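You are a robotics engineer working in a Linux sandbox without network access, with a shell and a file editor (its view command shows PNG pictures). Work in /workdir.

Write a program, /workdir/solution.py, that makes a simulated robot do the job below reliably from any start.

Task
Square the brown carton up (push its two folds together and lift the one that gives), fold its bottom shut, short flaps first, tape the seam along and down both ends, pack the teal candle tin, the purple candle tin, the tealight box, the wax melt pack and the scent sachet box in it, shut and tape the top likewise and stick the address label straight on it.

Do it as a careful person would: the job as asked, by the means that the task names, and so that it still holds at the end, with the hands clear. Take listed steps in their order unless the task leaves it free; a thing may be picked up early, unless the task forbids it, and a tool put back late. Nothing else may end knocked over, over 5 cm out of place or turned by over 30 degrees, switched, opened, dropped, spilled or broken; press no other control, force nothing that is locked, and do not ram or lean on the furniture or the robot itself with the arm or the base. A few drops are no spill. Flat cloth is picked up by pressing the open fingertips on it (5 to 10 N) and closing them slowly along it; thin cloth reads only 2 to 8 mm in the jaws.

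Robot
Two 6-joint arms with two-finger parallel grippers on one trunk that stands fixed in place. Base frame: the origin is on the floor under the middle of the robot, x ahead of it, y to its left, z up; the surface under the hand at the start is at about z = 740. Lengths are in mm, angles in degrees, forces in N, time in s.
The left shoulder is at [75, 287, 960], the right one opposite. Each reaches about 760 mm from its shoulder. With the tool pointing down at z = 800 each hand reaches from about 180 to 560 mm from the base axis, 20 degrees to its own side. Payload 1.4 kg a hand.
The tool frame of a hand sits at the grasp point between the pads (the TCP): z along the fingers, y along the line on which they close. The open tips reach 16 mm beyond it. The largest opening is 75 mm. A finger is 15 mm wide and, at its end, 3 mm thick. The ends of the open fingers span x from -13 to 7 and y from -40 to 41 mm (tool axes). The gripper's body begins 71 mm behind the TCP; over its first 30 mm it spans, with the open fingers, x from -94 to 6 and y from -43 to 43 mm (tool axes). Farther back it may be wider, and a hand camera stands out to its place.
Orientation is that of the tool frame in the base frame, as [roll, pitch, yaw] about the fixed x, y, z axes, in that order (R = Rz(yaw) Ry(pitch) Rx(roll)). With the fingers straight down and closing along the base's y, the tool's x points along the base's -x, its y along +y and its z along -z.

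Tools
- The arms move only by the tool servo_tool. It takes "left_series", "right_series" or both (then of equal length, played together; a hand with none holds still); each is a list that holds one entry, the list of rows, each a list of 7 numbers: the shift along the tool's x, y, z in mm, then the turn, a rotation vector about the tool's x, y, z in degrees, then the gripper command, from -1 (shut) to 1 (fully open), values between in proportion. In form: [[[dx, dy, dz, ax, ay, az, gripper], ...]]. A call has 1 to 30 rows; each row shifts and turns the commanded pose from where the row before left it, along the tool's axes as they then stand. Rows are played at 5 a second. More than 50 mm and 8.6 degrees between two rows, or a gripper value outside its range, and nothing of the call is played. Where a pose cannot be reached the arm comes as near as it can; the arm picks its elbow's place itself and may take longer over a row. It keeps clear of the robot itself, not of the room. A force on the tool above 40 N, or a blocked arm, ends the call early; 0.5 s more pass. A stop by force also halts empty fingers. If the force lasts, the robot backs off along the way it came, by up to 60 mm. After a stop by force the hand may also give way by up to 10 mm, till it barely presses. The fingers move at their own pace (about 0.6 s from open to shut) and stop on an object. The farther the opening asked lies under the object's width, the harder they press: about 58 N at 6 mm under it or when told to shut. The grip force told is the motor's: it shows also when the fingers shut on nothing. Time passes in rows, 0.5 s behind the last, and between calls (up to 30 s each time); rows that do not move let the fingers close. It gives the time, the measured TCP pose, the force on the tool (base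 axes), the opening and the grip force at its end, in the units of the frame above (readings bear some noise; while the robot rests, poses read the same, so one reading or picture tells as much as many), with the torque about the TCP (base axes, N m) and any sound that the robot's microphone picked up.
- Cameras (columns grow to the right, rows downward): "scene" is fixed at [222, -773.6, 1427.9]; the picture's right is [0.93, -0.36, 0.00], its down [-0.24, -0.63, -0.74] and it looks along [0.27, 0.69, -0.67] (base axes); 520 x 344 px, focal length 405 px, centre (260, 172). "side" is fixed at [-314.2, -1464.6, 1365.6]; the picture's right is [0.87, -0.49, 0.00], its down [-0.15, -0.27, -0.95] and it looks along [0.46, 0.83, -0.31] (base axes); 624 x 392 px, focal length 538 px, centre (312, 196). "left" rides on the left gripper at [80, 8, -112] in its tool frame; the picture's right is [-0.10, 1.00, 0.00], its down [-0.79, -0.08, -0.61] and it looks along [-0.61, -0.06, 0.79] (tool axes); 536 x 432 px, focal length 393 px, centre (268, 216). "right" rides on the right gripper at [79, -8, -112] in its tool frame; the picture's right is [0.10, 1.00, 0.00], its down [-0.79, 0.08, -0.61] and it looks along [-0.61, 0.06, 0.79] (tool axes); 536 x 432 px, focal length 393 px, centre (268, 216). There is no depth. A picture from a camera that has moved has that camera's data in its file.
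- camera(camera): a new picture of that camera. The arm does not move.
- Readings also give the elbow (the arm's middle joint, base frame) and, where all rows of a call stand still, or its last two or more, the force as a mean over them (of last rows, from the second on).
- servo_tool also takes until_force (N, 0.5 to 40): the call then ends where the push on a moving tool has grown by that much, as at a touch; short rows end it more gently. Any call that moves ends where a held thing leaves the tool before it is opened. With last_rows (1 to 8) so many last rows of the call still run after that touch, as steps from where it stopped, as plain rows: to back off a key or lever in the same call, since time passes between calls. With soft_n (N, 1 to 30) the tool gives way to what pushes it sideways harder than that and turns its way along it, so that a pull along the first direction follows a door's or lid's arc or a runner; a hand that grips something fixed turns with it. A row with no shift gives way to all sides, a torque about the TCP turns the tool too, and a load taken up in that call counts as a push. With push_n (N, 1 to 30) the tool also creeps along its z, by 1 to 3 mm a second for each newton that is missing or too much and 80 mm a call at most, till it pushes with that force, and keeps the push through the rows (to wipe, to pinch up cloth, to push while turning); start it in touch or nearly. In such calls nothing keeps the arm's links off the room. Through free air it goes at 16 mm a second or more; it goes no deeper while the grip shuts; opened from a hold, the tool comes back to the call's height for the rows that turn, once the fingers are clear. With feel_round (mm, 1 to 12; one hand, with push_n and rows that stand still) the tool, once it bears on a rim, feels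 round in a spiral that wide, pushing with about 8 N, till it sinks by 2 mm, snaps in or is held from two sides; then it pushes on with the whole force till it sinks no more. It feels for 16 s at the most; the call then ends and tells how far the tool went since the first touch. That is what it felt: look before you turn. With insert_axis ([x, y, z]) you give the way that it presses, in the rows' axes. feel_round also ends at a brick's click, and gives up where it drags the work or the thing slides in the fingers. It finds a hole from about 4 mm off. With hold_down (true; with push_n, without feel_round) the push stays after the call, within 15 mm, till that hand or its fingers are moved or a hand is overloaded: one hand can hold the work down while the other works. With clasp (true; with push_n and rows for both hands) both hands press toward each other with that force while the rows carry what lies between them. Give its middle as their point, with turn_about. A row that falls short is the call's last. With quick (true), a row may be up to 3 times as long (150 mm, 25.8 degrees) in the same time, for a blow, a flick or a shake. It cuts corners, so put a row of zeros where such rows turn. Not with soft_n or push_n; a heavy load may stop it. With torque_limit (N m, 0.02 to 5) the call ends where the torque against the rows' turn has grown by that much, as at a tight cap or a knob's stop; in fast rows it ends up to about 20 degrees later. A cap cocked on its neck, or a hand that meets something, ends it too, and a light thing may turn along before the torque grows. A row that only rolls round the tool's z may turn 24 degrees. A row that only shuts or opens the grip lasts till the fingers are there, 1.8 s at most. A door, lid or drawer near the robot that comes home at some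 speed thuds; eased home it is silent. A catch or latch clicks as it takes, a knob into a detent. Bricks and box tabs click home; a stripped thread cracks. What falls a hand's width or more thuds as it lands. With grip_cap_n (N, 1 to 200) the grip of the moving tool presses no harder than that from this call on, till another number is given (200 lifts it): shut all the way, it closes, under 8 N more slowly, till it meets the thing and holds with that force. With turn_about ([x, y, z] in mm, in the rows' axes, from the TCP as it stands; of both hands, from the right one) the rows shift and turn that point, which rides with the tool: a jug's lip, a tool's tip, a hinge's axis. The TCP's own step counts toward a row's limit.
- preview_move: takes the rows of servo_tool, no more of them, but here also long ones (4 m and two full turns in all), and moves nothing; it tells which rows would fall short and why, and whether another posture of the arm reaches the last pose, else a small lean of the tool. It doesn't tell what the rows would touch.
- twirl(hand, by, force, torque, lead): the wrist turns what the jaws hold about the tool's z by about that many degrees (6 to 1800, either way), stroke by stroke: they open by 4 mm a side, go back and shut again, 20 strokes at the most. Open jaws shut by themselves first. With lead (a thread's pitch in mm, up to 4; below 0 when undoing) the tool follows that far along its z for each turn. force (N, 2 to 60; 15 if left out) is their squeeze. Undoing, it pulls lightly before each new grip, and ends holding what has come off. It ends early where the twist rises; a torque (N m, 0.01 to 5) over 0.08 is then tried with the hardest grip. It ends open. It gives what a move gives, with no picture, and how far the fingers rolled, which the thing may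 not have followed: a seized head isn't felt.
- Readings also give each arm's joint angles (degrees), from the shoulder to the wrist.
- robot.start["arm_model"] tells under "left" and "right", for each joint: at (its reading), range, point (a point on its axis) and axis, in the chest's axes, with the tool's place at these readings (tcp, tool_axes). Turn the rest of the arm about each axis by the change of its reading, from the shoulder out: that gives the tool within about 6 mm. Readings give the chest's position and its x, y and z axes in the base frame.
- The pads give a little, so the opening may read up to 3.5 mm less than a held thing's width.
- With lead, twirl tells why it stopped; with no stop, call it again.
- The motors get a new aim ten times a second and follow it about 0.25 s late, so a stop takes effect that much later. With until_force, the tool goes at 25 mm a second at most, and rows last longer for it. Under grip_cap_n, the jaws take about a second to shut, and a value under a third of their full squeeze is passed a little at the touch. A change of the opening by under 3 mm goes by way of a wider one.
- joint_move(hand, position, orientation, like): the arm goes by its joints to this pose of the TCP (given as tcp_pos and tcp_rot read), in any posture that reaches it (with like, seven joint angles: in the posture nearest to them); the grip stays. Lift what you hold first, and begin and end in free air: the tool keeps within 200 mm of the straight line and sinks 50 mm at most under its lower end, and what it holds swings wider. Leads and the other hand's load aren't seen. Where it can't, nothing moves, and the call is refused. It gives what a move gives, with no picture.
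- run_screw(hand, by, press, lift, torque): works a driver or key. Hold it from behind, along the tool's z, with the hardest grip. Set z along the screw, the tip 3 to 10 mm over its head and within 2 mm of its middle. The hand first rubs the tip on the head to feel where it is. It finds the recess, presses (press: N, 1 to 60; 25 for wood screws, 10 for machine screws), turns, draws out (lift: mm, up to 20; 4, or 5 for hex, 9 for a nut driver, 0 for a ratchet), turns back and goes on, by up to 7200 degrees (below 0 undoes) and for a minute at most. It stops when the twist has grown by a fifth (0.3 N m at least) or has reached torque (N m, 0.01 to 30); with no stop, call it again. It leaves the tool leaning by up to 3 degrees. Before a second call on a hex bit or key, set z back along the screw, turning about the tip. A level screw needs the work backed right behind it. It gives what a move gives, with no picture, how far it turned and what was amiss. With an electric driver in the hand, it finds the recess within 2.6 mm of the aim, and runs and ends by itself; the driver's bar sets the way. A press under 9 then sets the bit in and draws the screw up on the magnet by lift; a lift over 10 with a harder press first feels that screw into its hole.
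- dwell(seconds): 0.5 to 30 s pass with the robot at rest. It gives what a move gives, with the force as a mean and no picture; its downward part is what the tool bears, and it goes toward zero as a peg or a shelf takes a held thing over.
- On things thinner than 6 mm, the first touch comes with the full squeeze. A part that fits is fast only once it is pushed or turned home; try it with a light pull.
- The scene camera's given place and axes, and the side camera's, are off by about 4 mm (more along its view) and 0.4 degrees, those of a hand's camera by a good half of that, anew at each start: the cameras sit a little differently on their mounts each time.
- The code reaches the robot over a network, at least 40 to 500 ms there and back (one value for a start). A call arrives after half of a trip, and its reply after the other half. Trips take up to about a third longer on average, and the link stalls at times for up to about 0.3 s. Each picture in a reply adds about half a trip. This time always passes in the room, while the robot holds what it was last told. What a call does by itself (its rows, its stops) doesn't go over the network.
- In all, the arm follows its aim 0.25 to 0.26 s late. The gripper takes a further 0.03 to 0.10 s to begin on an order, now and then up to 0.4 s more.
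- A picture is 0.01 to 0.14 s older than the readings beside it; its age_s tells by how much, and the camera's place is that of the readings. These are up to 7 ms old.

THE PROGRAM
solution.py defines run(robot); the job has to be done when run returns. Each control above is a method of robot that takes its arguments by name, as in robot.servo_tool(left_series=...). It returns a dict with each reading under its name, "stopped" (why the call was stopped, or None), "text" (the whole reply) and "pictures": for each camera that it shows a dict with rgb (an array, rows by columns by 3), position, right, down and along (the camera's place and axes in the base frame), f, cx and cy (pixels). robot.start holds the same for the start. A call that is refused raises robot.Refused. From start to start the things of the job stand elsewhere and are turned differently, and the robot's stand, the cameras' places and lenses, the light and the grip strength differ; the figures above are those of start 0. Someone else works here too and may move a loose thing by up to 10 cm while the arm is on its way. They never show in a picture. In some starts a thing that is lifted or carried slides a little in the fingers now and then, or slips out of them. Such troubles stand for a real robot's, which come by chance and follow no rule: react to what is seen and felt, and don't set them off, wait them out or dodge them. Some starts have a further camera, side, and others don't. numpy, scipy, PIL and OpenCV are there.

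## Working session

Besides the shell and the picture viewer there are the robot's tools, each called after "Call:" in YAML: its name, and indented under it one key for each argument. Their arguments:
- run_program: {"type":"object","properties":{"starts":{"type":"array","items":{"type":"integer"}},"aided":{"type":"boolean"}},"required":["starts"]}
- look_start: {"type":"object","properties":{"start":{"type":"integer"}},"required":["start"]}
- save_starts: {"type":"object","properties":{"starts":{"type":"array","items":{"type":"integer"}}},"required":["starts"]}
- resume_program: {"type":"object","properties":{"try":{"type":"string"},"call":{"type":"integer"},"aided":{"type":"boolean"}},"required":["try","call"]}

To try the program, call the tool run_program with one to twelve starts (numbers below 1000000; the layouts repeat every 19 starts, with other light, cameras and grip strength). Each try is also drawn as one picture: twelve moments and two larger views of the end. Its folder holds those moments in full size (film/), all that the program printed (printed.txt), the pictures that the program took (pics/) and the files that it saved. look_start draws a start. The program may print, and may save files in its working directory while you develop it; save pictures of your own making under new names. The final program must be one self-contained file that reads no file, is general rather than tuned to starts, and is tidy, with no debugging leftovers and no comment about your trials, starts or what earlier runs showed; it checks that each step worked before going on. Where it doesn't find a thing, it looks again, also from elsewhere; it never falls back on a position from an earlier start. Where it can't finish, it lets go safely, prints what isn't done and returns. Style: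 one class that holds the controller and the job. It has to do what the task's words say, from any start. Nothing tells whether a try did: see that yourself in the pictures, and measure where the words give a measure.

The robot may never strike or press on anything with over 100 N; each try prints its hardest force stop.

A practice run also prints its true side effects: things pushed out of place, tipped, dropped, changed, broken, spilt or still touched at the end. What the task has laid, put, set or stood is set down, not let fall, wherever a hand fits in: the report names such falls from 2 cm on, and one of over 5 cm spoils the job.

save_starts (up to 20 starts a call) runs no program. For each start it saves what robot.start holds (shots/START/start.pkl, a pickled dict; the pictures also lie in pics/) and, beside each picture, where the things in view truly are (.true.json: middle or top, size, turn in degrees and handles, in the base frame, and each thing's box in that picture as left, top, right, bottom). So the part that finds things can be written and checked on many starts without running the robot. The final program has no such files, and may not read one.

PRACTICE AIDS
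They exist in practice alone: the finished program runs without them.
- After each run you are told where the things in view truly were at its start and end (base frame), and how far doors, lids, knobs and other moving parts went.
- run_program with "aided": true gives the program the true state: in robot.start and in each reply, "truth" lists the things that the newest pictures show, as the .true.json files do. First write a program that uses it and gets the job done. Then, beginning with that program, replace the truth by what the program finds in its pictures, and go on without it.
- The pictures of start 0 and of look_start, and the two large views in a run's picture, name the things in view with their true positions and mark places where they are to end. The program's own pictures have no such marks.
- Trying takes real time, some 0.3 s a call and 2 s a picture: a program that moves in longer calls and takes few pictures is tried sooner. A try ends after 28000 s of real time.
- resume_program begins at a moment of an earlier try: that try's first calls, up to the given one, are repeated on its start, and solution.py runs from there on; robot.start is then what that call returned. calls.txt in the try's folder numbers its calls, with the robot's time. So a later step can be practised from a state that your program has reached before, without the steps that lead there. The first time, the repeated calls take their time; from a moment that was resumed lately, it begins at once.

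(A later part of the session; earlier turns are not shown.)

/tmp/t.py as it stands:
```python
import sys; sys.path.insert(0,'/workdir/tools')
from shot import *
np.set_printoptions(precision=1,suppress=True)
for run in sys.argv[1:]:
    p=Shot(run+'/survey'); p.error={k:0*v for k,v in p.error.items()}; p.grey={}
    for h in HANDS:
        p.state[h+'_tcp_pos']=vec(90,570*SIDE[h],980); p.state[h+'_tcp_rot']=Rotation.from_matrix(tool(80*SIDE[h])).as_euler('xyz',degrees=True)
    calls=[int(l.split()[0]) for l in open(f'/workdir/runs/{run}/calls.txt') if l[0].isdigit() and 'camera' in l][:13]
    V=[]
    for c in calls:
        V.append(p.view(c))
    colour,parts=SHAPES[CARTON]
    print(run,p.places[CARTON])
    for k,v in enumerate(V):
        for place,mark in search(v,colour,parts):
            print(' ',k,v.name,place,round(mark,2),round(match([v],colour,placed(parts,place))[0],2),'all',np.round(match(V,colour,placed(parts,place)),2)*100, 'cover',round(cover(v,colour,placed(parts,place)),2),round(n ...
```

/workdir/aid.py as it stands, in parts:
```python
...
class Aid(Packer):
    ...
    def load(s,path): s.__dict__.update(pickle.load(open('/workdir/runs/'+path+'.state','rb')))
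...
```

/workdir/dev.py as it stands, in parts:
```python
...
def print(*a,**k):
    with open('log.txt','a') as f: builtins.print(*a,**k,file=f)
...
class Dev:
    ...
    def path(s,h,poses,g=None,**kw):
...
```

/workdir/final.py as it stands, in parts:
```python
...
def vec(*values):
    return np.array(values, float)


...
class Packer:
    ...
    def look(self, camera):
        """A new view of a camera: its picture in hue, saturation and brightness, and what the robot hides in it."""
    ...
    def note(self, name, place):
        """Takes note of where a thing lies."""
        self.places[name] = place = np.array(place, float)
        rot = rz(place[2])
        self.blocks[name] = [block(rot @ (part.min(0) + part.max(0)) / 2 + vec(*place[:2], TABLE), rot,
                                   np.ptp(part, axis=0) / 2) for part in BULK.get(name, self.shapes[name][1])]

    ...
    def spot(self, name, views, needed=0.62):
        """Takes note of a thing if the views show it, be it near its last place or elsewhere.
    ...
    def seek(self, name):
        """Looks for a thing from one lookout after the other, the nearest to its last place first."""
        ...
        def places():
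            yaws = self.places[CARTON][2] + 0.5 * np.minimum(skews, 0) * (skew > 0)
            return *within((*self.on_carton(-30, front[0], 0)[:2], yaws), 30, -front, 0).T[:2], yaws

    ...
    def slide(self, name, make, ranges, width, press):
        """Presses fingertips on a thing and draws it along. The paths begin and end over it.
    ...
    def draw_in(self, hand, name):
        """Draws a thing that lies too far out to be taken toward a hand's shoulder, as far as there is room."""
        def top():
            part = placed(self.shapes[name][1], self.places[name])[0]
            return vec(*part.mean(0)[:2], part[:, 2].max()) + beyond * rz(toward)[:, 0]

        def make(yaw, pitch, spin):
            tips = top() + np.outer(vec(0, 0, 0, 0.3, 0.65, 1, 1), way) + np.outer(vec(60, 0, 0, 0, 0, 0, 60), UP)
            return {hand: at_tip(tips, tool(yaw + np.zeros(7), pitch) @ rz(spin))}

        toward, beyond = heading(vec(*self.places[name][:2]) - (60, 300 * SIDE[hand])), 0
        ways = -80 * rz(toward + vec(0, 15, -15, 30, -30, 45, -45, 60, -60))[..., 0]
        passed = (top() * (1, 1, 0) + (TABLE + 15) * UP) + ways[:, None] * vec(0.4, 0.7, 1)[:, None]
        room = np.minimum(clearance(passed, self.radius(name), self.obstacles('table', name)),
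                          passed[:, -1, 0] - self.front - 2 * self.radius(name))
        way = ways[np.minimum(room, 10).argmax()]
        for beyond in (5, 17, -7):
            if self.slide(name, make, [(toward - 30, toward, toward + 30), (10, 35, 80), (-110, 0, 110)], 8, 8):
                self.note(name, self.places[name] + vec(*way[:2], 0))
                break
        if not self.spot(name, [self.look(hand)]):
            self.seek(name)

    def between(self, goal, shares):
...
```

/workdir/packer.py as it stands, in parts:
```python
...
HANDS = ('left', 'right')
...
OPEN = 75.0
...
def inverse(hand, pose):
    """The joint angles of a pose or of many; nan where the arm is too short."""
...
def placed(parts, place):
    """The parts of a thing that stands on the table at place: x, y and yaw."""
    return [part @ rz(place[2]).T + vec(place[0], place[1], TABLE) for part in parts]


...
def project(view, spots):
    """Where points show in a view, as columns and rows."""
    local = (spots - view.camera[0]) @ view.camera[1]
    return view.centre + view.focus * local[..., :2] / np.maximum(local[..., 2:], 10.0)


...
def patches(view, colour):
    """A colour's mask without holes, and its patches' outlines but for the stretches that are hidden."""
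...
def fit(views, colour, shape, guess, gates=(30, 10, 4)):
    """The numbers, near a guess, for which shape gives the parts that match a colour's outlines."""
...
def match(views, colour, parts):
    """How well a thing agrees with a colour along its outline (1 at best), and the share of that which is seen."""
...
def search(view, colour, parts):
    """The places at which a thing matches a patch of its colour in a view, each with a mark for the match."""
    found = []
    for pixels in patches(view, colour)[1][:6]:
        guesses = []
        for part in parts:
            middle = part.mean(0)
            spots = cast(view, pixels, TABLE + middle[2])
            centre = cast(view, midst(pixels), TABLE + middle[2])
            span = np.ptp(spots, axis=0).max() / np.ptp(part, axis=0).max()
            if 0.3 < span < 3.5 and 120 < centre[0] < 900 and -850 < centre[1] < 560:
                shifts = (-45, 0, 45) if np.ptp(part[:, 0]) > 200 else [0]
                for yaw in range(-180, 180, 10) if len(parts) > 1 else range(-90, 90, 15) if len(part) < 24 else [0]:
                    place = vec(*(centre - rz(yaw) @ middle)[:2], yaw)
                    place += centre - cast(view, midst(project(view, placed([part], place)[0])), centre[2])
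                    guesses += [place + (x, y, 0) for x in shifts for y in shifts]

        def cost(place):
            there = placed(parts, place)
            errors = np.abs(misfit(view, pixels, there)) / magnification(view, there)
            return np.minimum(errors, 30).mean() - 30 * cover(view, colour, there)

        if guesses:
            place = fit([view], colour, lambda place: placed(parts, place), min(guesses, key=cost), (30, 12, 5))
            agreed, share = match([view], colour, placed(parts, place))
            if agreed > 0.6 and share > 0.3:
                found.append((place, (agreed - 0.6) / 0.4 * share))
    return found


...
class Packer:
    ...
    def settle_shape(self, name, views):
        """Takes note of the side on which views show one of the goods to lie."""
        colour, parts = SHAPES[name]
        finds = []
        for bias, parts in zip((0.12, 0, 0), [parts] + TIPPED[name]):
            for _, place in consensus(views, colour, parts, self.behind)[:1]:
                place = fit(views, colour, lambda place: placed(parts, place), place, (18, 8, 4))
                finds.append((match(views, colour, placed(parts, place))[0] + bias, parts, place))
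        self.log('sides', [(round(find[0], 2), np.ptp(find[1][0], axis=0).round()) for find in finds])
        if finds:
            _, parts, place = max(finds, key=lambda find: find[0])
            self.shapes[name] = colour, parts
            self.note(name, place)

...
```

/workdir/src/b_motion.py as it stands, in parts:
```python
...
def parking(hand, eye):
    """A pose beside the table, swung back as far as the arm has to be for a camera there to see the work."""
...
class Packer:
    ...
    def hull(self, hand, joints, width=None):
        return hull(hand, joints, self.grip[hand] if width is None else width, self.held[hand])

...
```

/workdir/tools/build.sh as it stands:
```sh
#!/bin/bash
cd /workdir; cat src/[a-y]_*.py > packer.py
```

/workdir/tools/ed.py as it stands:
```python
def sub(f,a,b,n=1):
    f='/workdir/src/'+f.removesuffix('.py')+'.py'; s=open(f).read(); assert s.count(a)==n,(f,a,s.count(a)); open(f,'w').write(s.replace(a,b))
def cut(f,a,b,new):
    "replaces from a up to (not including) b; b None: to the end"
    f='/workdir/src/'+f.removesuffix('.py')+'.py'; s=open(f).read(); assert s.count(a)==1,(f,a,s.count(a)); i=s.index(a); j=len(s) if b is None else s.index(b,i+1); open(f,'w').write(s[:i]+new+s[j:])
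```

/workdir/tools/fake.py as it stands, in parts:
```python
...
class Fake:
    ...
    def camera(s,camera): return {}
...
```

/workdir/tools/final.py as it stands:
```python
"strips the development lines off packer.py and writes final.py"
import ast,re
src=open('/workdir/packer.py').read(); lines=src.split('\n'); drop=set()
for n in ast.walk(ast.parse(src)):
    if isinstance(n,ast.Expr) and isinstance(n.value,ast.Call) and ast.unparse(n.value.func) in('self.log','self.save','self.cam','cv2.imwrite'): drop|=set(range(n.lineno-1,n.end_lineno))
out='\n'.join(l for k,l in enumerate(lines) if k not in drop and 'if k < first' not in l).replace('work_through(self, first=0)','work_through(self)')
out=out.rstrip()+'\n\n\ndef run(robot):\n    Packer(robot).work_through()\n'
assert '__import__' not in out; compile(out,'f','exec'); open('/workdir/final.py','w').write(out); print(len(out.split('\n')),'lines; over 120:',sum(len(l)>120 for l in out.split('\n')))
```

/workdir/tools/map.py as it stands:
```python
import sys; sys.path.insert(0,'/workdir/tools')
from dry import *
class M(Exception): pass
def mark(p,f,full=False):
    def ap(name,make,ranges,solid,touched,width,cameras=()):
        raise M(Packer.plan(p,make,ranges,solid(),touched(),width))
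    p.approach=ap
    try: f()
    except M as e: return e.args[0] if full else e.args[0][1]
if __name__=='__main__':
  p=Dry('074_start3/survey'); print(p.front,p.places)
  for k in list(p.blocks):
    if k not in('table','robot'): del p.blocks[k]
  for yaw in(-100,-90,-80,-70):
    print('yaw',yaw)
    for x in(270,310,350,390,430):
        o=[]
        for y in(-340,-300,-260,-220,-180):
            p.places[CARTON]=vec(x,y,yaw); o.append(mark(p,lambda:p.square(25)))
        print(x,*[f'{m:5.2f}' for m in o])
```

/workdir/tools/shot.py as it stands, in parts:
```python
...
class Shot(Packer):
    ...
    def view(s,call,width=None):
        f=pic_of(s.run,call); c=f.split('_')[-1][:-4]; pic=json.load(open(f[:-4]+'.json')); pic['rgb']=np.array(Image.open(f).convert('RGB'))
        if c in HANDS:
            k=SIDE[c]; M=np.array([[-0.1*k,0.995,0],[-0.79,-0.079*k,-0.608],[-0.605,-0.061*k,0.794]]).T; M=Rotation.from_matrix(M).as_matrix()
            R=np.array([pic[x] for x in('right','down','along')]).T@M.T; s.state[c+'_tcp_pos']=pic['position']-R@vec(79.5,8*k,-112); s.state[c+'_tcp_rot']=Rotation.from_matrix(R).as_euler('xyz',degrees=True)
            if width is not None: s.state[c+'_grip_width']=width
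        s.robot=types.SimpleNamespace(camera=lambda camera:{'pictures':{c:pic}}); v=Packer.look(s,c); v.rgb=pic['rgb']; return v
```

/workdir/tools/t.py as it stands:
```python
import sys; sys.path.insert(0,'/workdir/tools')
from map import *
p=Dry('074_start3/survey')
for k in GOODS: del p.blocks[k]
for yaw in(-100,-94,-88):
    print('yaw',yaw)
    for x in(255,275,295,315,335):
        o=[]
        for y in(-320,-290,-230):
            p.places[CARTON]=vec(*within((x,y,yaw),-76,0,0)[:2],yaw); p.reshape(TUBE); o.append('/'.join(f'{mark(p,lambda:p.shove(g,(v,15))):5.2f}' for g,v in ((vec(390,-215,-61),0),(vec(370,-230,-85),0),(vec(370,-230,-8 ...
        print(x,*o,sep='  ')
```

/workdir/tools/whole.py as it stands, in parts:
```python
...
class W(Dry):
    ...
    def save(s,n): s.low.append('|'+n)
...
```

```bash
cd /workdir; cat > /tmp/u.py <<'E'
import sys; sys.path.insert(0,'/workdir/tools')
from shot import *
np.set_printoptions(precision=1,suppress=True)
out=[]
for run in sys.argv[1:]:
    p=Shot(run+'/survey'); p.error={k:0*v for k,v in p.error.items()}; p.grey={}
    pic=json.load(open(glob.glob(f'/workdir/runs/{run}/pics/000_scene.json')[0]))
    for h in HANDS:
        pose=parking(h,pic['position']); print(pose[0])
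        p.state[h+'_tcp_pos']=pose[0]; p.state[h+'_tcp_rot']=Rotation.from_matrix(pose[1]).as_euler('xyz',degrees=True)
    calls=[int(l.split()[0]) for l in open(f'/workdir/runs/{run}/calls.txt') if l[0].isdigit() and 'camera' in l][:1]
    v=p.view(calls[0]); im=v.rgb.copy(); im[v.clear==0]=im[v.clear==0]//2+np.array([100,0,0],np.uint8)
    for h in HANDS:
        c,r=hull(h,inverse(h,parking(h,pic['position'])),OPEN); d=((c-v.camera[0])@v.camera[1])[:,2]
        for px,dd,rr in zip(project(v,c).round().astype(int),d,r):
            if dd>50: cv2.circle(im,px.tolist(),int(v.focus*rr/dd),(0,255,0),1)
    out.append(cv2.resize(im,(780,516)))
Image.fromarray(np.hstack(out)).save('/workdir/view/a.png')
E
python3 /tmp/u.py 115_start97 115_start106
```

```text
[ 90. 570. 980.]
[ -57.6 -544.9  980. ]
[ 90. 570. 980.]
[  90. -570.  980.]
```

View /workdir/view/a.png

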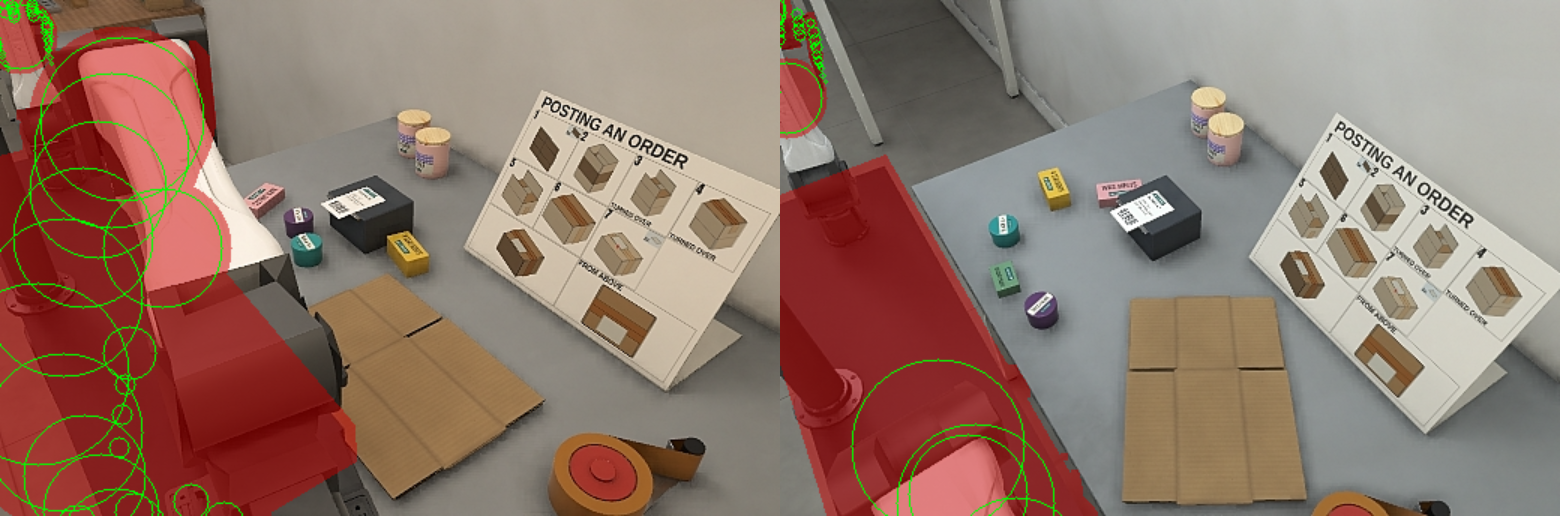

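```bash
cd /workdir; python3 - <<'E'
import sys; sys.path.insert(0,'/workdir/tools')
from ed import *
sub('a_sight',"""        if guesses:
            place = fit([view], colour, lambda place: placed(parts, place), min(guesses, key=cost), (30, 12, 5))
            agreed, share = match([view], colour, placed(parts, place))
            if agreed > 0.6 and share > 0.3:
                found.append((place, (agreed - 0.6) / 0.4 * share))
""","""        finds = []
        for guess in sorted(guesses, key=cost)[:6 if large else 1]:
            place = fit([view], colour, lambda place: placed(parts, place), guess, (30, 12, 5))
            agreed, share = match([view], colour, placed(parts, place))
            if agreed > 0.6 and share > 0.3:
                finds.append((place, (agreed - 0.6) / 0.4 * share))
                if agreed > 0.85:
                    break
        found += sorted(finds, key=lambda find: find[1])[-1:]
""")
sub('a_sight',"""    found = []
    for pixels in patches(view, colour)[1][:6]:""","""    found, large = [], np.ptp(parts[0][:, 0]) > 200
    for pixels in patches(view, colour)[1][:6]:""")
sub('a_sight',"shifts = (-45, 0, 45) if np.ptp(part[:, 0]) > 200 else [0]","shifts = (-45, 0, 45) if large else [0]")
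E
tools/build.sh; time python3 /tmp/t.py 115_start97 114_start96 114_start104 115_start102 115_start109 2>&1 | cut -c1-150; grep -i -m3 "truth\|true" runs/115_start97/log.txt | cut -c1-200; head -12 runs/115_start97/log.txt | cut -c1-200
```

```text
115_start97 [ 272.9 -242.3 -179.2]
  3 left [ 303.4 -321.5  -86. ] 0.23 0.77 all [ 21. 358.] cover 0.75 0.65
  8 right [ 341.2 -288.3   89.2] 0.05 0.63 all [ 14. 402.] cover 0.88 0.7
114_start96 [ 419.9 -241.7  -67.6]
  0 scene [ 399.1 -238.7  -70. ] 1.0 1.0 all [ 40. 549.] cover 1.0 0.77
  1 left [ 412.1 -217.9  -70.1] 0.06 0.67 all [ 12. 558.] cover 0.75 0.79
  3 left [ 385.7 -237.5  -70.1] 0.45 1.0 all [ 36. 508.] cover 0.75 0.75
  5 left [ 394.6 -243.5  -70.2] 0.81 0.95 all [ 46. 535.] cover 1.0 0.75
  8 right [ 373.1 -244.6  -68.2] 0.32 0.86 all [ 29. 492.] cover 0.88 0.74
  9 right [ 396.  -189.9  -71.3] 0.3 0.74 all [ 14. 572.] cover 1.0 0.78
  12 right [ 424.8 -273.5  -62.1] 0.14 0.73 all [ 18. 517.] cover 0.88 0.75
114_start104 [ 332.4 -224.9  -84.4]
  0 scene [ 328.  -231.5  -84.9] 1.0 1.0 all [ 50. 463.] cover 1.0 0.71
  3 left [ 334.5 -226.1  -87.3] 0.37 1.0 all [ 47. 474.] cover 0.88 0.73
  5 left [ 330.2 -232.5  -88.2] 0.46 0.8 all [ 55. 460.] cover 0.88 0.71
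  8 right [ 332.6 -220.4  -83.4] 0.45 0.94 all [ 50. 472.] cover 0.88 0.72
  9 right [ 333.  -213.8  -84.3] 0.4 0.86 all [ 42. 474.] cover 1.0 0.73
115_start102 [ 518.9 -331.3  -70.9]
  0 scene [ 532.4 -327.8  -71.5] 0.96 0.98 all [ 30. 467.] cover 1.0 0.74
  3 left [ 455.6 -314.    11. ] 0.01 0.61 all [ 19. 353.] cover 0.75 0.6
  5 left [ 524.8 -373.1  -76.6] 0.15 0.67 all [ 23. 433.] cover 0.88 0.71
  6 left [ 511.4 -326.8   17.9] 0.17 0.76 all [ 13. 402.] cover 0.75 0.72
  12 right [ 552.2 -327.6  -72.8] 0.09 0.68 all [ 14. 491.] cover 0.88 0.76
115_start109 [ 432.6 -386.5  -59. ]
  0 scene [ 449.8 -381.2  -58.1] 0.52 0.9 all [ 20. 529.] cover 0.88 0.76
  1 left [ 465.1 -427.2  -58.2] 0.19 0.84 all [ 22. 494.] cover 0.62 0.74
  3 left [ 438.8 -430.   -59.7] 0.29 0.95 all [ 22. 434.] cover 0.62 0.74
  6 left [ 468.8 -415.6  -54.1] 0.23 0.71 all [ 36. 521.] cover 0.88 0.76
  8 right [ 460.3 -386.7  -58.6] 0.34 0.89 all [ 22. 531.] cover 1.0 0.76
  9 right [ 448.9 -401.4  -54.3] 0.21 0.74 all [ 20. 499.] cover 1.0 0.75
  12 right [ 430.9 -368.1  -59.8] 0.13 0.71 all [ 15. 518.] cover 1.0 0.76
98 dragged 2 True L(291 -170 750)(4 1 12) R(281 -420 754)(5 -1 15) C(292 -225 742)y-95t0 kw=178
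153 dragged 2 True L(301 -175 752)(-2 6 5) R(286 -414 753)(2 -1 8) C(285 -227 742)y-94t0 kw=178
214 dragged 2 True L(299 -177 752)(0 0 9) R(278 -407 754)(2 3 10) C(286 -225 742)y-95t0 kw=178
32 edge 401.90118946136073 0.059 0.002 C(323 -225 742)y-90t0 kw=178
32 layout 180.0 [ 285.  -296.   -94.7] [ 412.5 -230.   -64.8] [ 425.  -220.   -66.4] [ 272.9 -242.3 -179.2] [471.2  17.4   0.6] [ 361.6 -602.   -15.9] C(323 -225 742)y-90t0 kw=178
##### survey call 32 t 68.6 wall ser:18/256/64s cam:14/0/11s cpu 7s
32 plan carrying -1.41 [ 43. -20. -22. -29.] 0.2s
    why left slack 5@1 q[ 32.  74.  40.  46.  50. -61.]; solid -21 label ball -35 moment 1; touched 28 table ball -10 moment 1; gap 441@1
34 spot tealight box (497 -101 78) moved (-6 0 -1) 1.00 0.72 err (-0 9 -1)
40 took tealight box 42.3 R(496 -101 753)(-0 -0 0) kw=178
47 put tealight box [ 0.1  0.  -2.9] R(541 -400 755)(2 0 8) kw=178
51 spot tealight box (554 -406 -16) moved (13 -6 -1) 1.00 0.77 err (6 -12 -1)
54 spot teal candle tin (369 3 2) moved (0 -2 0) 1.00 1.00 err (8 3 0)
59 took teal candle tin 52.6 L(369 1 752)(-1 1 0) C(323 -225 742)y-90t0 kw=178
69 put teal candle tin [-1.8  2.3 -2.8] L(323 68 751)(-1 2 9) C(323 -225 742)y-90t0
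real	0m5.864s
user	0m5.873s
sys	0m0.133s
```

```bash
cd /workdir; grep -n -i "dragged\|wax" runs/115_start102/log.txt | head -30 | cut -c1-220; sed -n '/def pack/,$p' src/d_goods.py; sed -n '/def drag/,$p' src/e_square.py
```

```text
16:95 dragged 1 True R(433 -215 750)(3 -5 12) C(438 -150 742)y-83t0 kw=178
20:118 dragged 2 True L(426 -89 751)(-2 0 8) R(435 -325 750)(1 1 6) C(439 -141 742)y-88t0 kw=178
256:611 spot wax melt pack (739 139 -51) moved (2 1 4) 0.87 1.00 err (-12 0 5)
257:622 dragged 1 True L(655 125 745)(2 2 4) C(497 -86 792)y-54t90 c(-34 40 26)y63t0 c(21 48 25)y23t6 fbf=90 lbf=90 t(0 -25 25)y-1t0
258:624 spot wax melt pack (743 142 -56) moved (80 26 -5) 0.88 1.00 err (-8 3 0)
267:628 spot wax melt pack (740 139 -51) moved (-3 -3 5) 0.85 1.00 err (-11 0 5)
268:640 dragged 1 True L(654 124 744)(3 3 4) C(497 -86 792)y-54t90 c(-34 40 26)y63t0 c(21 48 25)y23t6 fbf=90 lbf=90 t(0 -25 25)y-1t0
269:642 spot wax melt pack (741 142 -55) moved (78 26 -4) 0.93 1.00 err (-10 3 1)
278:646 spot wax melt pack (740 139 -51) moved (-1 -3 4) 0.87 1.00 err (-11 0 5)
279:657 dragged 1 True L(651 120 745)(3 2 5) C(497 -86 792)y-54t90 c(-34 40 26)y63t0 c(21 48 25)y23t6 fbf=90 lbf=90 t(0 -25 25)y-1t0
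280:659 spot wax melt pack (741 142 -56) moved (77 26 -5) 0.90 1.00 err (-10 3 -0)
289:663 spot wax melt pack (740 139 -51) moved (-1 -3 5) 0.87 1.00 err (-11 0 5)
291:669 dragged 1 True L(694 129 749)(2 -0 0) C(497 -86 792)y-54t90 c(-34 40 26)y63t0 c(21 48 25)y23t6 fbf=90 lbf=90 t(0 -25 25)y-1t0
292:671 spot wax melt pack FAILED
296:678 spot wax melt pack (740 140 -56) moved (77 24 -5) 0.93 1.85 err (-10 1 -0)
306:681 spot wax melt pack (739 138 -53) moved (-1 -2 3) 0.83 1.00 err (-11 -1 3)
307:692 dragged 1 True L(652 120 745)(6 -0 3) C(497 -86 792)y-54t90 c(-34 40 26)y63t0 c(21 48 25)y23t6 fbf=90 lbf=90 t(0 -25 25)y-1t0
308:694 spot wax melt pack (700 128 -64) moved (37 13 -11) 0.64 0.98 err (-2 7 1)
317:698 spot wax melt pack (697 139 -65) moved (-3 11 -1) 0.86 0.98 err (-5 18 -0)
318:711 dragged 1 True L(627 103 780)(5 2 11) C(497 -86 792)y-54t90 c(-34 40 26)y63t0 c(21 48 25)y23t6 fbf=90 lbf=90 lw=87 t(0 -25 25)y-1t0
319:713 spot wax melt pack (641 77 -57) moved (14 -22 8) 0.71 0.52 err (21 -14 2)
325:716 spot wax melt pack FAILED
326:720 spot wax melt pack (620 96 -59) moved (-21 19 -1) 0.60 2.00 err (0 5 0)
327:722 spot wax melt pack FAILED
328:726 spot wax melt pack (621 96 -59) moved (1 0 0) 0.57 2.00 err (1 5 0)
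329:733 took wax melt pack 23.5 L(624 97 747)(-1 -0 1) C(497 -86 792)y-54t90 c(-34 40 26)y63t0 c(21 48 25)y23t6 fbf=90 lbf=90 lw=87 t(0 -25 25)y-1t0
330:736 spot wax melt pack FAILED
332:742 spot wax melt pack (621 99 -56) moved (-0 0 -0) 1.00 1.85 err (-11 1 2)
338:744 spot wax melt pack (621 100 -58) moved (1 1 -1) 1.00 0.65 err (-11 2 0)
339:750 took wax melt pack 23.9 L(620 106 765)(-3 1 0) C(497 -86 792)y-54t90 c(-34 40 26)y63t0 c(21 48 25)y23t6 fbf=90 lbf=90 lw=87 t(0 -25 25)y-1t0
    def packed(self, name):
        """Tells whether one of the goods shows in the carton, from where the right hand is or from above."""
        spots = self.on_carton(*np.meshgrid(np.arange(-100, 101, 4), np.arange(-72, 73, 4)), 30 - self.top)
        for look in (lambda: self.look('right'), lambda: self.peek('right', self.on_carton(0, 0, -70), 380, (30, -20, 0))):
            view = look()
            shown = 16 * np.nansum(sample(view, coloured(view, self.shapes[name][0]), spots))
            self.log('shown', name, shown)
            if shown > (500 if 'tin' in name else 850):
                return True
        return False

    def pack(self, name):
        """Gets one of the goods into the carton, by way of a better spot if the hand cannot take it where it is."""
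        for _ in range(8):
            if self.ease('right', name, (), GRIPS[name]) < 0.5:
                self.stage(name, GRIPS[name])
                continue
            self.taken = None
            try:
                self.stow(name)
            except Slipped:
                self.lose('right', name)
            if self.taken and self.packed(name):
                self.blocks.pop(name, None)
                return
            self.retrace('right', name)
        raise Failed(f'the {name} could not be packed')
    def drag(self, goal):
        """Presses fingertips on the flat carton and draws it to a place. Near there, both hands turn it."""
        way = goal - self.places[CARTON]
        shares, heights = vec(0, 0, 0, 0.15, 0.4, 0.7, 1, 1, 1), vec(70, *[9] * 7, 70)
        if abs(way[2]) > 3 and np.linalg.norm(way[:2]) < 70:
            ranges = {'left': [(-160, -120, -90), (-45, 0, 45), (-110, -55, -20), (5, 30, 60)],
                      'right': [(60, 110, 160), (-45, 0, 45), (-50, 0, 90), (-10, 10, 50)]}
        else:
            ranges = {'right': [(-110, 0, 110), (-70, 0, 70), (-90, 0, 90), (-10, 10, 40)]}

        def make(*numbers):
            places = self.between(goal, shares)
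            return {hand: at_tip(within(places, *numbers[4 * k:4 * k + 2], heights),
                                 tool(places[2] - goal[2] + numbers[4 * k + 2], numbers[4 * k + 3]))
                    for k, hand in enumerate(ranges)}

        self.slide(CARTON, make, sum(ranges.values(), []), OPEN if len(ranges) == 1 else 0, 12 / len(ranges))
        self.note(CARTON, goal)

    def shove(self, goal, clasps):
        """Clasps the squared carton at its ends and takes it to a place.

        clasps has eight stations of the fingertips on the way: across the carton and over the table.
        """
        across, heights = np.array(clasps, float)[[0, 0, *range(8), 7, 7]].T + [vec(*[0] * 12), vec(70, *[0] * 10, 60)]
        shares = vec(0, 0, 0, 0.2, 0.4, 0.6, 0.75, 0.9, 1, 1, 1, 1)
        out = HALF_LONG + vec(40, 20, *[3] * 8, 30, 45)

        def make(*stances):
            places = self.between(goal, shares)
            return {hand: at_tip(within(places, -SIDE[hand] * out, across, heights),
                                 rz(places[2] + 90) @ rx(-SIDE[hand] * stances[3 * k])
                                 @ tool(*stances[3 * k + 1:3 * k + 3])) for k, hand in enumerate(HANDS)}

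        def touched():
            places, top = self.between(goal, shares), self.shapes[CARTON][1][0][:, 2].max() + np.ptp(heights[1:-1])
            return [block(within(places, 0, 0, 0), rz(places[2]), (HALF_LONG, 150, top)), *self.blocks['table']]

        paths = spelled(make, self.approach(CARTON, make, [(20, 38, 65), (-45, 0, 45), (-25, 0, 55)] * 2,
                                            lambda: self.obstacles('table', CARTON), touched, 0))
        along = rz(self.between(goal, shares)[2])[..., 0]
        self.play({hand: paths[hand][1:2] for hand in HANDS}, step=15)
        met = self.feel({hand: 5 * SIDE[hand] * along[0] for hand in HANDS}, 8, 3.5)
        if not met:
            self.play({hand: paths[hand][1::-1] for hand in HANDS}, step=15)
            return
        offsets = {hand: (met[hand] - tip_of(paths[hand][2])) @ along[0] for hand in HANDS}
        self.log('met', __import__('dev').f1(offsets.values()))
        spare = (offsets['right'] - offsets['left']) / 2
        aims = {}
        for hand in HANDS:
            shifts = offsets[hand] * (1 - shares) - SIDE[hand] * spare * shares
            paths[hand] = [shifted(pose, shift * way) for pose, shift, way in zip(paths[hand], shifts, along)]
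            aims[hand] = [pushing(hand, pose, SIDE[hand] * 5.0 * way + 0.4 * UP)
                          for pose, way in zip(paths[hand], along)]
        if (self.play({hand: aims[hand][2:7] for hand in HANDS}, step=12, rest=4)
                or self.play({hand: aims[hand][7:10] for hand in HANDS}, step=12)):
            self.play({hand: [shifted(self.pose(hand), -SIDE[hand] * 35 * along[0] + height * UP) for height in (0, 60)]
                       for hand in HANDS}, step=15)
            return
        self.log('shoved', round(self.span() - 2 * HALF_LONG, 1))
        self.play({hand: paths[hand][9:] for hand in HANDS}, step=15)
        self.log('released')
        self.note(CARTON, goal)

    def span(self):
        return np.linalg.norm(self.tip('left') - self.tip('right'))

    def squeeze(self, left, right, force, down=6.0):
        """Pushes the fingertips toward each other from these poses, the left ones also down on the table."""
        line = tip_of(right) - tip_of(left)
        line *= force / np.linalg.norm(line)
        return self.play({'left': [pushing('left', left, line - down * UP)],
                          'right': [pushing('right', right, -line)]}, step=12)

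    def opening(self, place=None, ends=(0, 0)):
        """The maker of the paths that square the carton, and its ranges. ends tells how far its folds are off."""
        rolls = {'left': np.interp(OPENING, (45, 100, 112), (-38, -45, -58)),
                 'right': np.interp(OPENING, (15, 50, 80, 100, 112), (33, 5, 0, -15, -35))}
        rolls['left'][13:] = -30
        beyond = np.interp(OPENING, (15, 45, 60, 100, 105), (0, 7, 12, 14, 20))
        beyond[13:] = 15
        left = np.array([[-204, 70], [-204, 2]] + [[-186, 3]] * 10 + [[-228, 42]] + [[-300, 115]] * 7)
        right = np.stack([29 + 150 * cos(OPENING), 7 + 150 * sin(OPENING)], -1)
        right[:2] = (212, 70), (212, 2)

        def make(*stances):
            flat = self.places[CARTON] if place is None else place
            paths = {}
            for k, (hand, tips) in enumerate((('left', left), ('right', right))):
                rot = rz(flat[2] + 90) @ rx(rolls[hand]) @ tool(*stances[2 * k:2 * k + 2])
                tips = within(flat, tips[:, 0] + ends[k], 0, tips[:, 1])
                paths[hand] = at_tip(tips + (hand == 'right') * beyond[:, None] * rot[..., 2], rot)
            return paths

        return make, [(-14, 0, 12), (-5, 0, 30), (-12, 0, 12), (-5, 0, 30)]

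    def prise(self, stop, fold, hardest, paths):
        """Squeezes the flat carton between these poses, lifts its right fold and leads that up along the paths.

        Tells whether the carton opened, or None if a fingertip slid off its fold.
        """
        along = rz(self.places[CARTON][2])[:, 0]

        def radius():
            return np.linalg.norm(self.tip('right') - self.tip('left') - 2 * HALF_LONG * along)

        self.move('left', pushing('left', stop, -3 * UP))
        self.settle('right', shifted(fold, 7 * along))
        self.move('right', shifted(fold, -2 * along))
        self.squeeze(stop, fold, 4)
        seated = radius()
        lifted = shifted(fold, 25 * UP)
        rows = [(stop, fold, 7), *((stop, lifted, force) for force in (*range(7, hardest + 1, 3), 12)),
                *zip(paths['left'][2:5], paths['right'][2:5], (13, 11.5, 9))]
        for row in rows:
            self.squeeze(*row)
            if radius() < seated - 24:
                return None
        self.log('prised', round(radius() - seated), round(self.span() - seated - 2 * HALF_LONG))
        shortened = seated + 2 * HALF_LONG - self.span()
        if shortened > 17:
            return True if shortened < 50 else None
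        self.squeeze(stop, lifted, 6)
        self.squeeze(stop, fold, 3)
        self.play({'left': [shifted(stop, -3 * along)], 'right': [shifted(fold, 7 * along)]}, step=12)
        return False

    def square(self):
        """Pushes the flat carton's folds together, lifts the right one and leads it over till the walls stay square.

        The fingertips meet the folds with their edges, which lets the folds turn. The right fold gives most easily
        when it is met just under its top. Returns whether the carton opened.
        """
        make, ranges = self.opening()
        numbers = self.approach(CARTON, make, ranges, lambda: self.obstacles('table', CARTON),
                                lambda: self.blocks['table'], 0)
        paths = spelled(make, numbers)
        place = self.places[CARTON]
        along = rz(place[2])[:, 0]
        levels = self.feel_level({hand: paths[hand][1] for hand in HANDS})
        self.log('levels', __import__('dev').f1(levels.values()))
        stop, fold = (shifted(paths[hand][1], levels[hand] * UP) for hand in HANDS)
        self.move('left', pushing('left', stop, -3 * UP))
        self.move('right', shifted(fold, 9 * UP), shifted(fold, 3.5 * UP))
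        met = self.feel({'right': -5 * along}, 16, 5)
        opened = None
        if met:
            ends = (self.tip('left') - within(place, -184, 0, 0)) @ along, (met['right'] - within(place, 184, 0, 0)) @ along
            fold = shifted(fold, (met['right'] - tip_of(fold)) @ along * along)
            paths = spelled(self.opening(place, ends)[0], numbers)
            paths['right'] = [shifted(pose, min(levels['right'], 0) * UP) for pose in paths['right']]
            for height, hardest in ((self.seat, 22), (self.seat + 1.3, 25), (self.seat - 1.3, 31)):
                opened = self.prise(stop, shifted(fold, height * UP), hardest, paths)
                self.log('opened', opened, height)
                if opened is not False:
                    break
        if not opened:
            self.seat += bool(met) * (-1 if opened is None else 0.7)
            self.play({hand: [shifted(self.pose(hand), (10 * -SIDE[hand]) * along + height * UP) for height in (5, 70)]
                       for hand in HANDS}, step=15)
            return False
        self.lead_over(paths, along, 5)
        self.places[CARTON] = vec(*within(place, ends[0] - 60, 0, 0)[:2], place[2])
        self.reshape(TUBE)
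        return True

    def lead_over(self, paths, along, first):
        """Leads the right fold on from a station of the paths, and well over, since the walls spring back."""
        for k in range(first, 10):
            self.squeeze(paths['left'][k], paths['right'][k], np.interp(OPENING[k], (45, 70), (9, 5)), 3)
        for k in (10, 11):
            self.play({'left': [paths['left'][k]], 'right': [pushing('right', paths['right'][k], -2 * along - 2.5 * UP)]},
                      step=12)
        self.play({'left': paths['left'][12:14],
                   'right': [pushing('right', pose, -along - 4 * UP) for pose in paths['right'][12:14]]}, step=20)
        self.move('right', *[pushing('right', pose, -3 * UP) for pose in paths['right'][14:17]], step=10)
        self.log('over')
        self.wait(2)
        self.move('right', *paths['right'][17:], step=12)
        self.shift('right', 40 * UP + 30 * along)
        self.log('squared')

    def reopen(self):
        """Leads a carton over once more whose walls have sunk back half way."""
        along = rz(self.places[CARTON][2])[:, 0]
        first = np.clip(np.searchsorted(OPENING[:10], 85 - self.skew) - 1, 2, 8)
        make, ranges = self.opening(vec(*self.on_carton(79, 0, 0)[:2], self.places[CARTON][2]))
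        numbers, mark = self.plan(make, ranges, self.obstacles('table', CARTON), self.blocks['table'], 0)
        if mark < -0.6:
            raise Failed('there is no room for the hands at the carton')
        paths = spelled(make, numbers)
        beside = shifted(paths['right'][first], 35 * along - 8 * UP)
        self.gather({'left': paths['left'][0], 'right': shifted(beside, 70 * UP)})
        level = self.feel_level({'left': paths['left'][1]})['left']
        paths['left'] = [shifted(pose, level * UP) for pose in paths['left']]
        self.move('right', beside, step=15)
        self.lead_over(paths, along, first)
        self.reshape(TUBE)
```

```bash
cd /workdir; python3 - <<'E'
import sys; sys.path.insert(0,'/workdir/tools')
from ed import *
sub('e_square',"""        for beyond in (5, 17, -7):
            if self.slide(name, make, [(toward - 30, toward, toward + 30), (10, 35, 80), (-110, 0, 110)], 8, 8):
                self.note(name, self.places[name] + vec(*way[:2], 0))
                break
        if not self.spot(name, [self.look(hand)]):
            self.seek(name)
""","""        start = self.places[name]
        for beyond, press in ((7, 8), (18, 11), (26, 13), (-7, 13)):
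            if self.slide(name, make, [(toward - 30, toward, toward + 30), (10, 35, 80), (-110, 0, 110)], 8, press):
                self.note(name, self.places[name] + vec(*way[:2], 0))
            if not self.spot(name, [self.look(hand)]):
                self.seek(name)
            if np.linalg.norm((self.places[name] - start)[:2]) > 25:
                return
""")
E
tools/build.sh; python3 tools/final.py; grep -n "log\b\|self.save\|self.cam\|__import__\|first=\|imwrite\|aid\|truth\|open(" final.py; python3 -m pyflakes final.py; awk 'length>120' final.py; cat tools/w.sh; (time tools/w.sh 104 106 110 112) 2>&1 | grep -v slack | uniq | head -40
```

```text
2561 lines; over 120: 10
1893:    def reopen(self):
2057:        """Takes the gun with a mount from these ranges, so that it can be laid down at the goal."""
2123:        raise Failed('the tape gun could not be laid in its place')
2460:                self.reopen()
        columns, rows = np.round(np.stack([middles - normals, middles + normals])[:, bare]).astype(int).transpose(2, 0, 1)
        cost = np.linalg.norm(spots[:, :2] - near, axis=1) + 6 * np.maximum(30 - room, 0) + 3 * np.maximum(reach - 480, 0)
        towards = [heading(vec(*place[:2]) - (60, 300 * SIDE[hand])) for place in (self.places[name], goal) if len(place)]
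        for look in (lambda: self.look('right'), lambda: self.peek('right', self.on_carton(0, 0, -70), 380, (30, -20, 0))):
        """These places, those in front that are near the first and keep some points on the table and clear of things."""
        for place in self.free_places(CARTON, np.hstack([area((-181, 181), (-60, 125), 10), *leaning]), places, dislike):
            ends = (self.tip('left') - within(place, -184, 0, 0)) @ along, (met['right'] - within(place, 184, 0, 0)) @ along
            self.play({'left': [paths['left'][k]], 'right': [pushing('right', paths['right'][k], -2 * along - 2.5 * UP)]},
        """Lays the gun at a place, unless it is there. One that lies far out is drawn in, one askew turned in stages."""
                if self.plan(self.handling(place), mounts, self.obstacles('table', GUN), self.blocks['table'], 52)[1] > -0.1:
#!/bin/bash
cd /workdir; tools/build.sh; export OMP_NUM_THREADS=1; A=(); B=(); k=0; for s in "$@"; do if ((k++%2)); then B+=($s); else A+=($s); fi; done
python tools/whole.py ${A[@]} > view/w1.txt 2>&1 & python tools/whole.py ${B[@]} > view/w2.txt 2>&1; wait
cat view/w1.txt view/w2.txt | grep -v -E '^ *$|^ +[~^]+$' | sed 's/fake: out of range/OOR/' | uniq -w 8 | cut -c1-220
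The job is done.
104 flat [ 435. -200.  -95.] work [ 400. -160.  -56.] final [ 435. -200.  -64.] 23s
   |square |upend folding:0.37 |far |shut |tape |upright |goods |end
The job is done.
110 flat [ 360. -344.  -98.] work [ 405. -200.  -62.] final [ 425. -220.  -62.] 20s
   |square stand_up:-0.03 
 |upend folding:0.41 |far |shut |tape |upright |goods |near2 |shut2 hold_aside:0.46 |tape2 |laid |label |gun
The job is done.
106 flat [ 360. -224.  -98.] work [ 400. -160.  -56.] final [ 435. -200.  -64.] 27s
   |square stand_up:0.19 
 |upend folding:0.42 |far |shut |tape |upright |goods |near2 |shut2 hold_aside:0.44 |tape2 |laid |label |gun
The job is done.
112 flat [ 435. -224.  -85.] work [ 438. -122.  -54.] final [ 435. -200.  -64.] 20s
   |square |upend folding:0.40 |far |shut |tape |upright |goods |end

real	0m46.494s
user	1m25.073s
sys	0m2.151s
python3.13: No module named pyflakes
```

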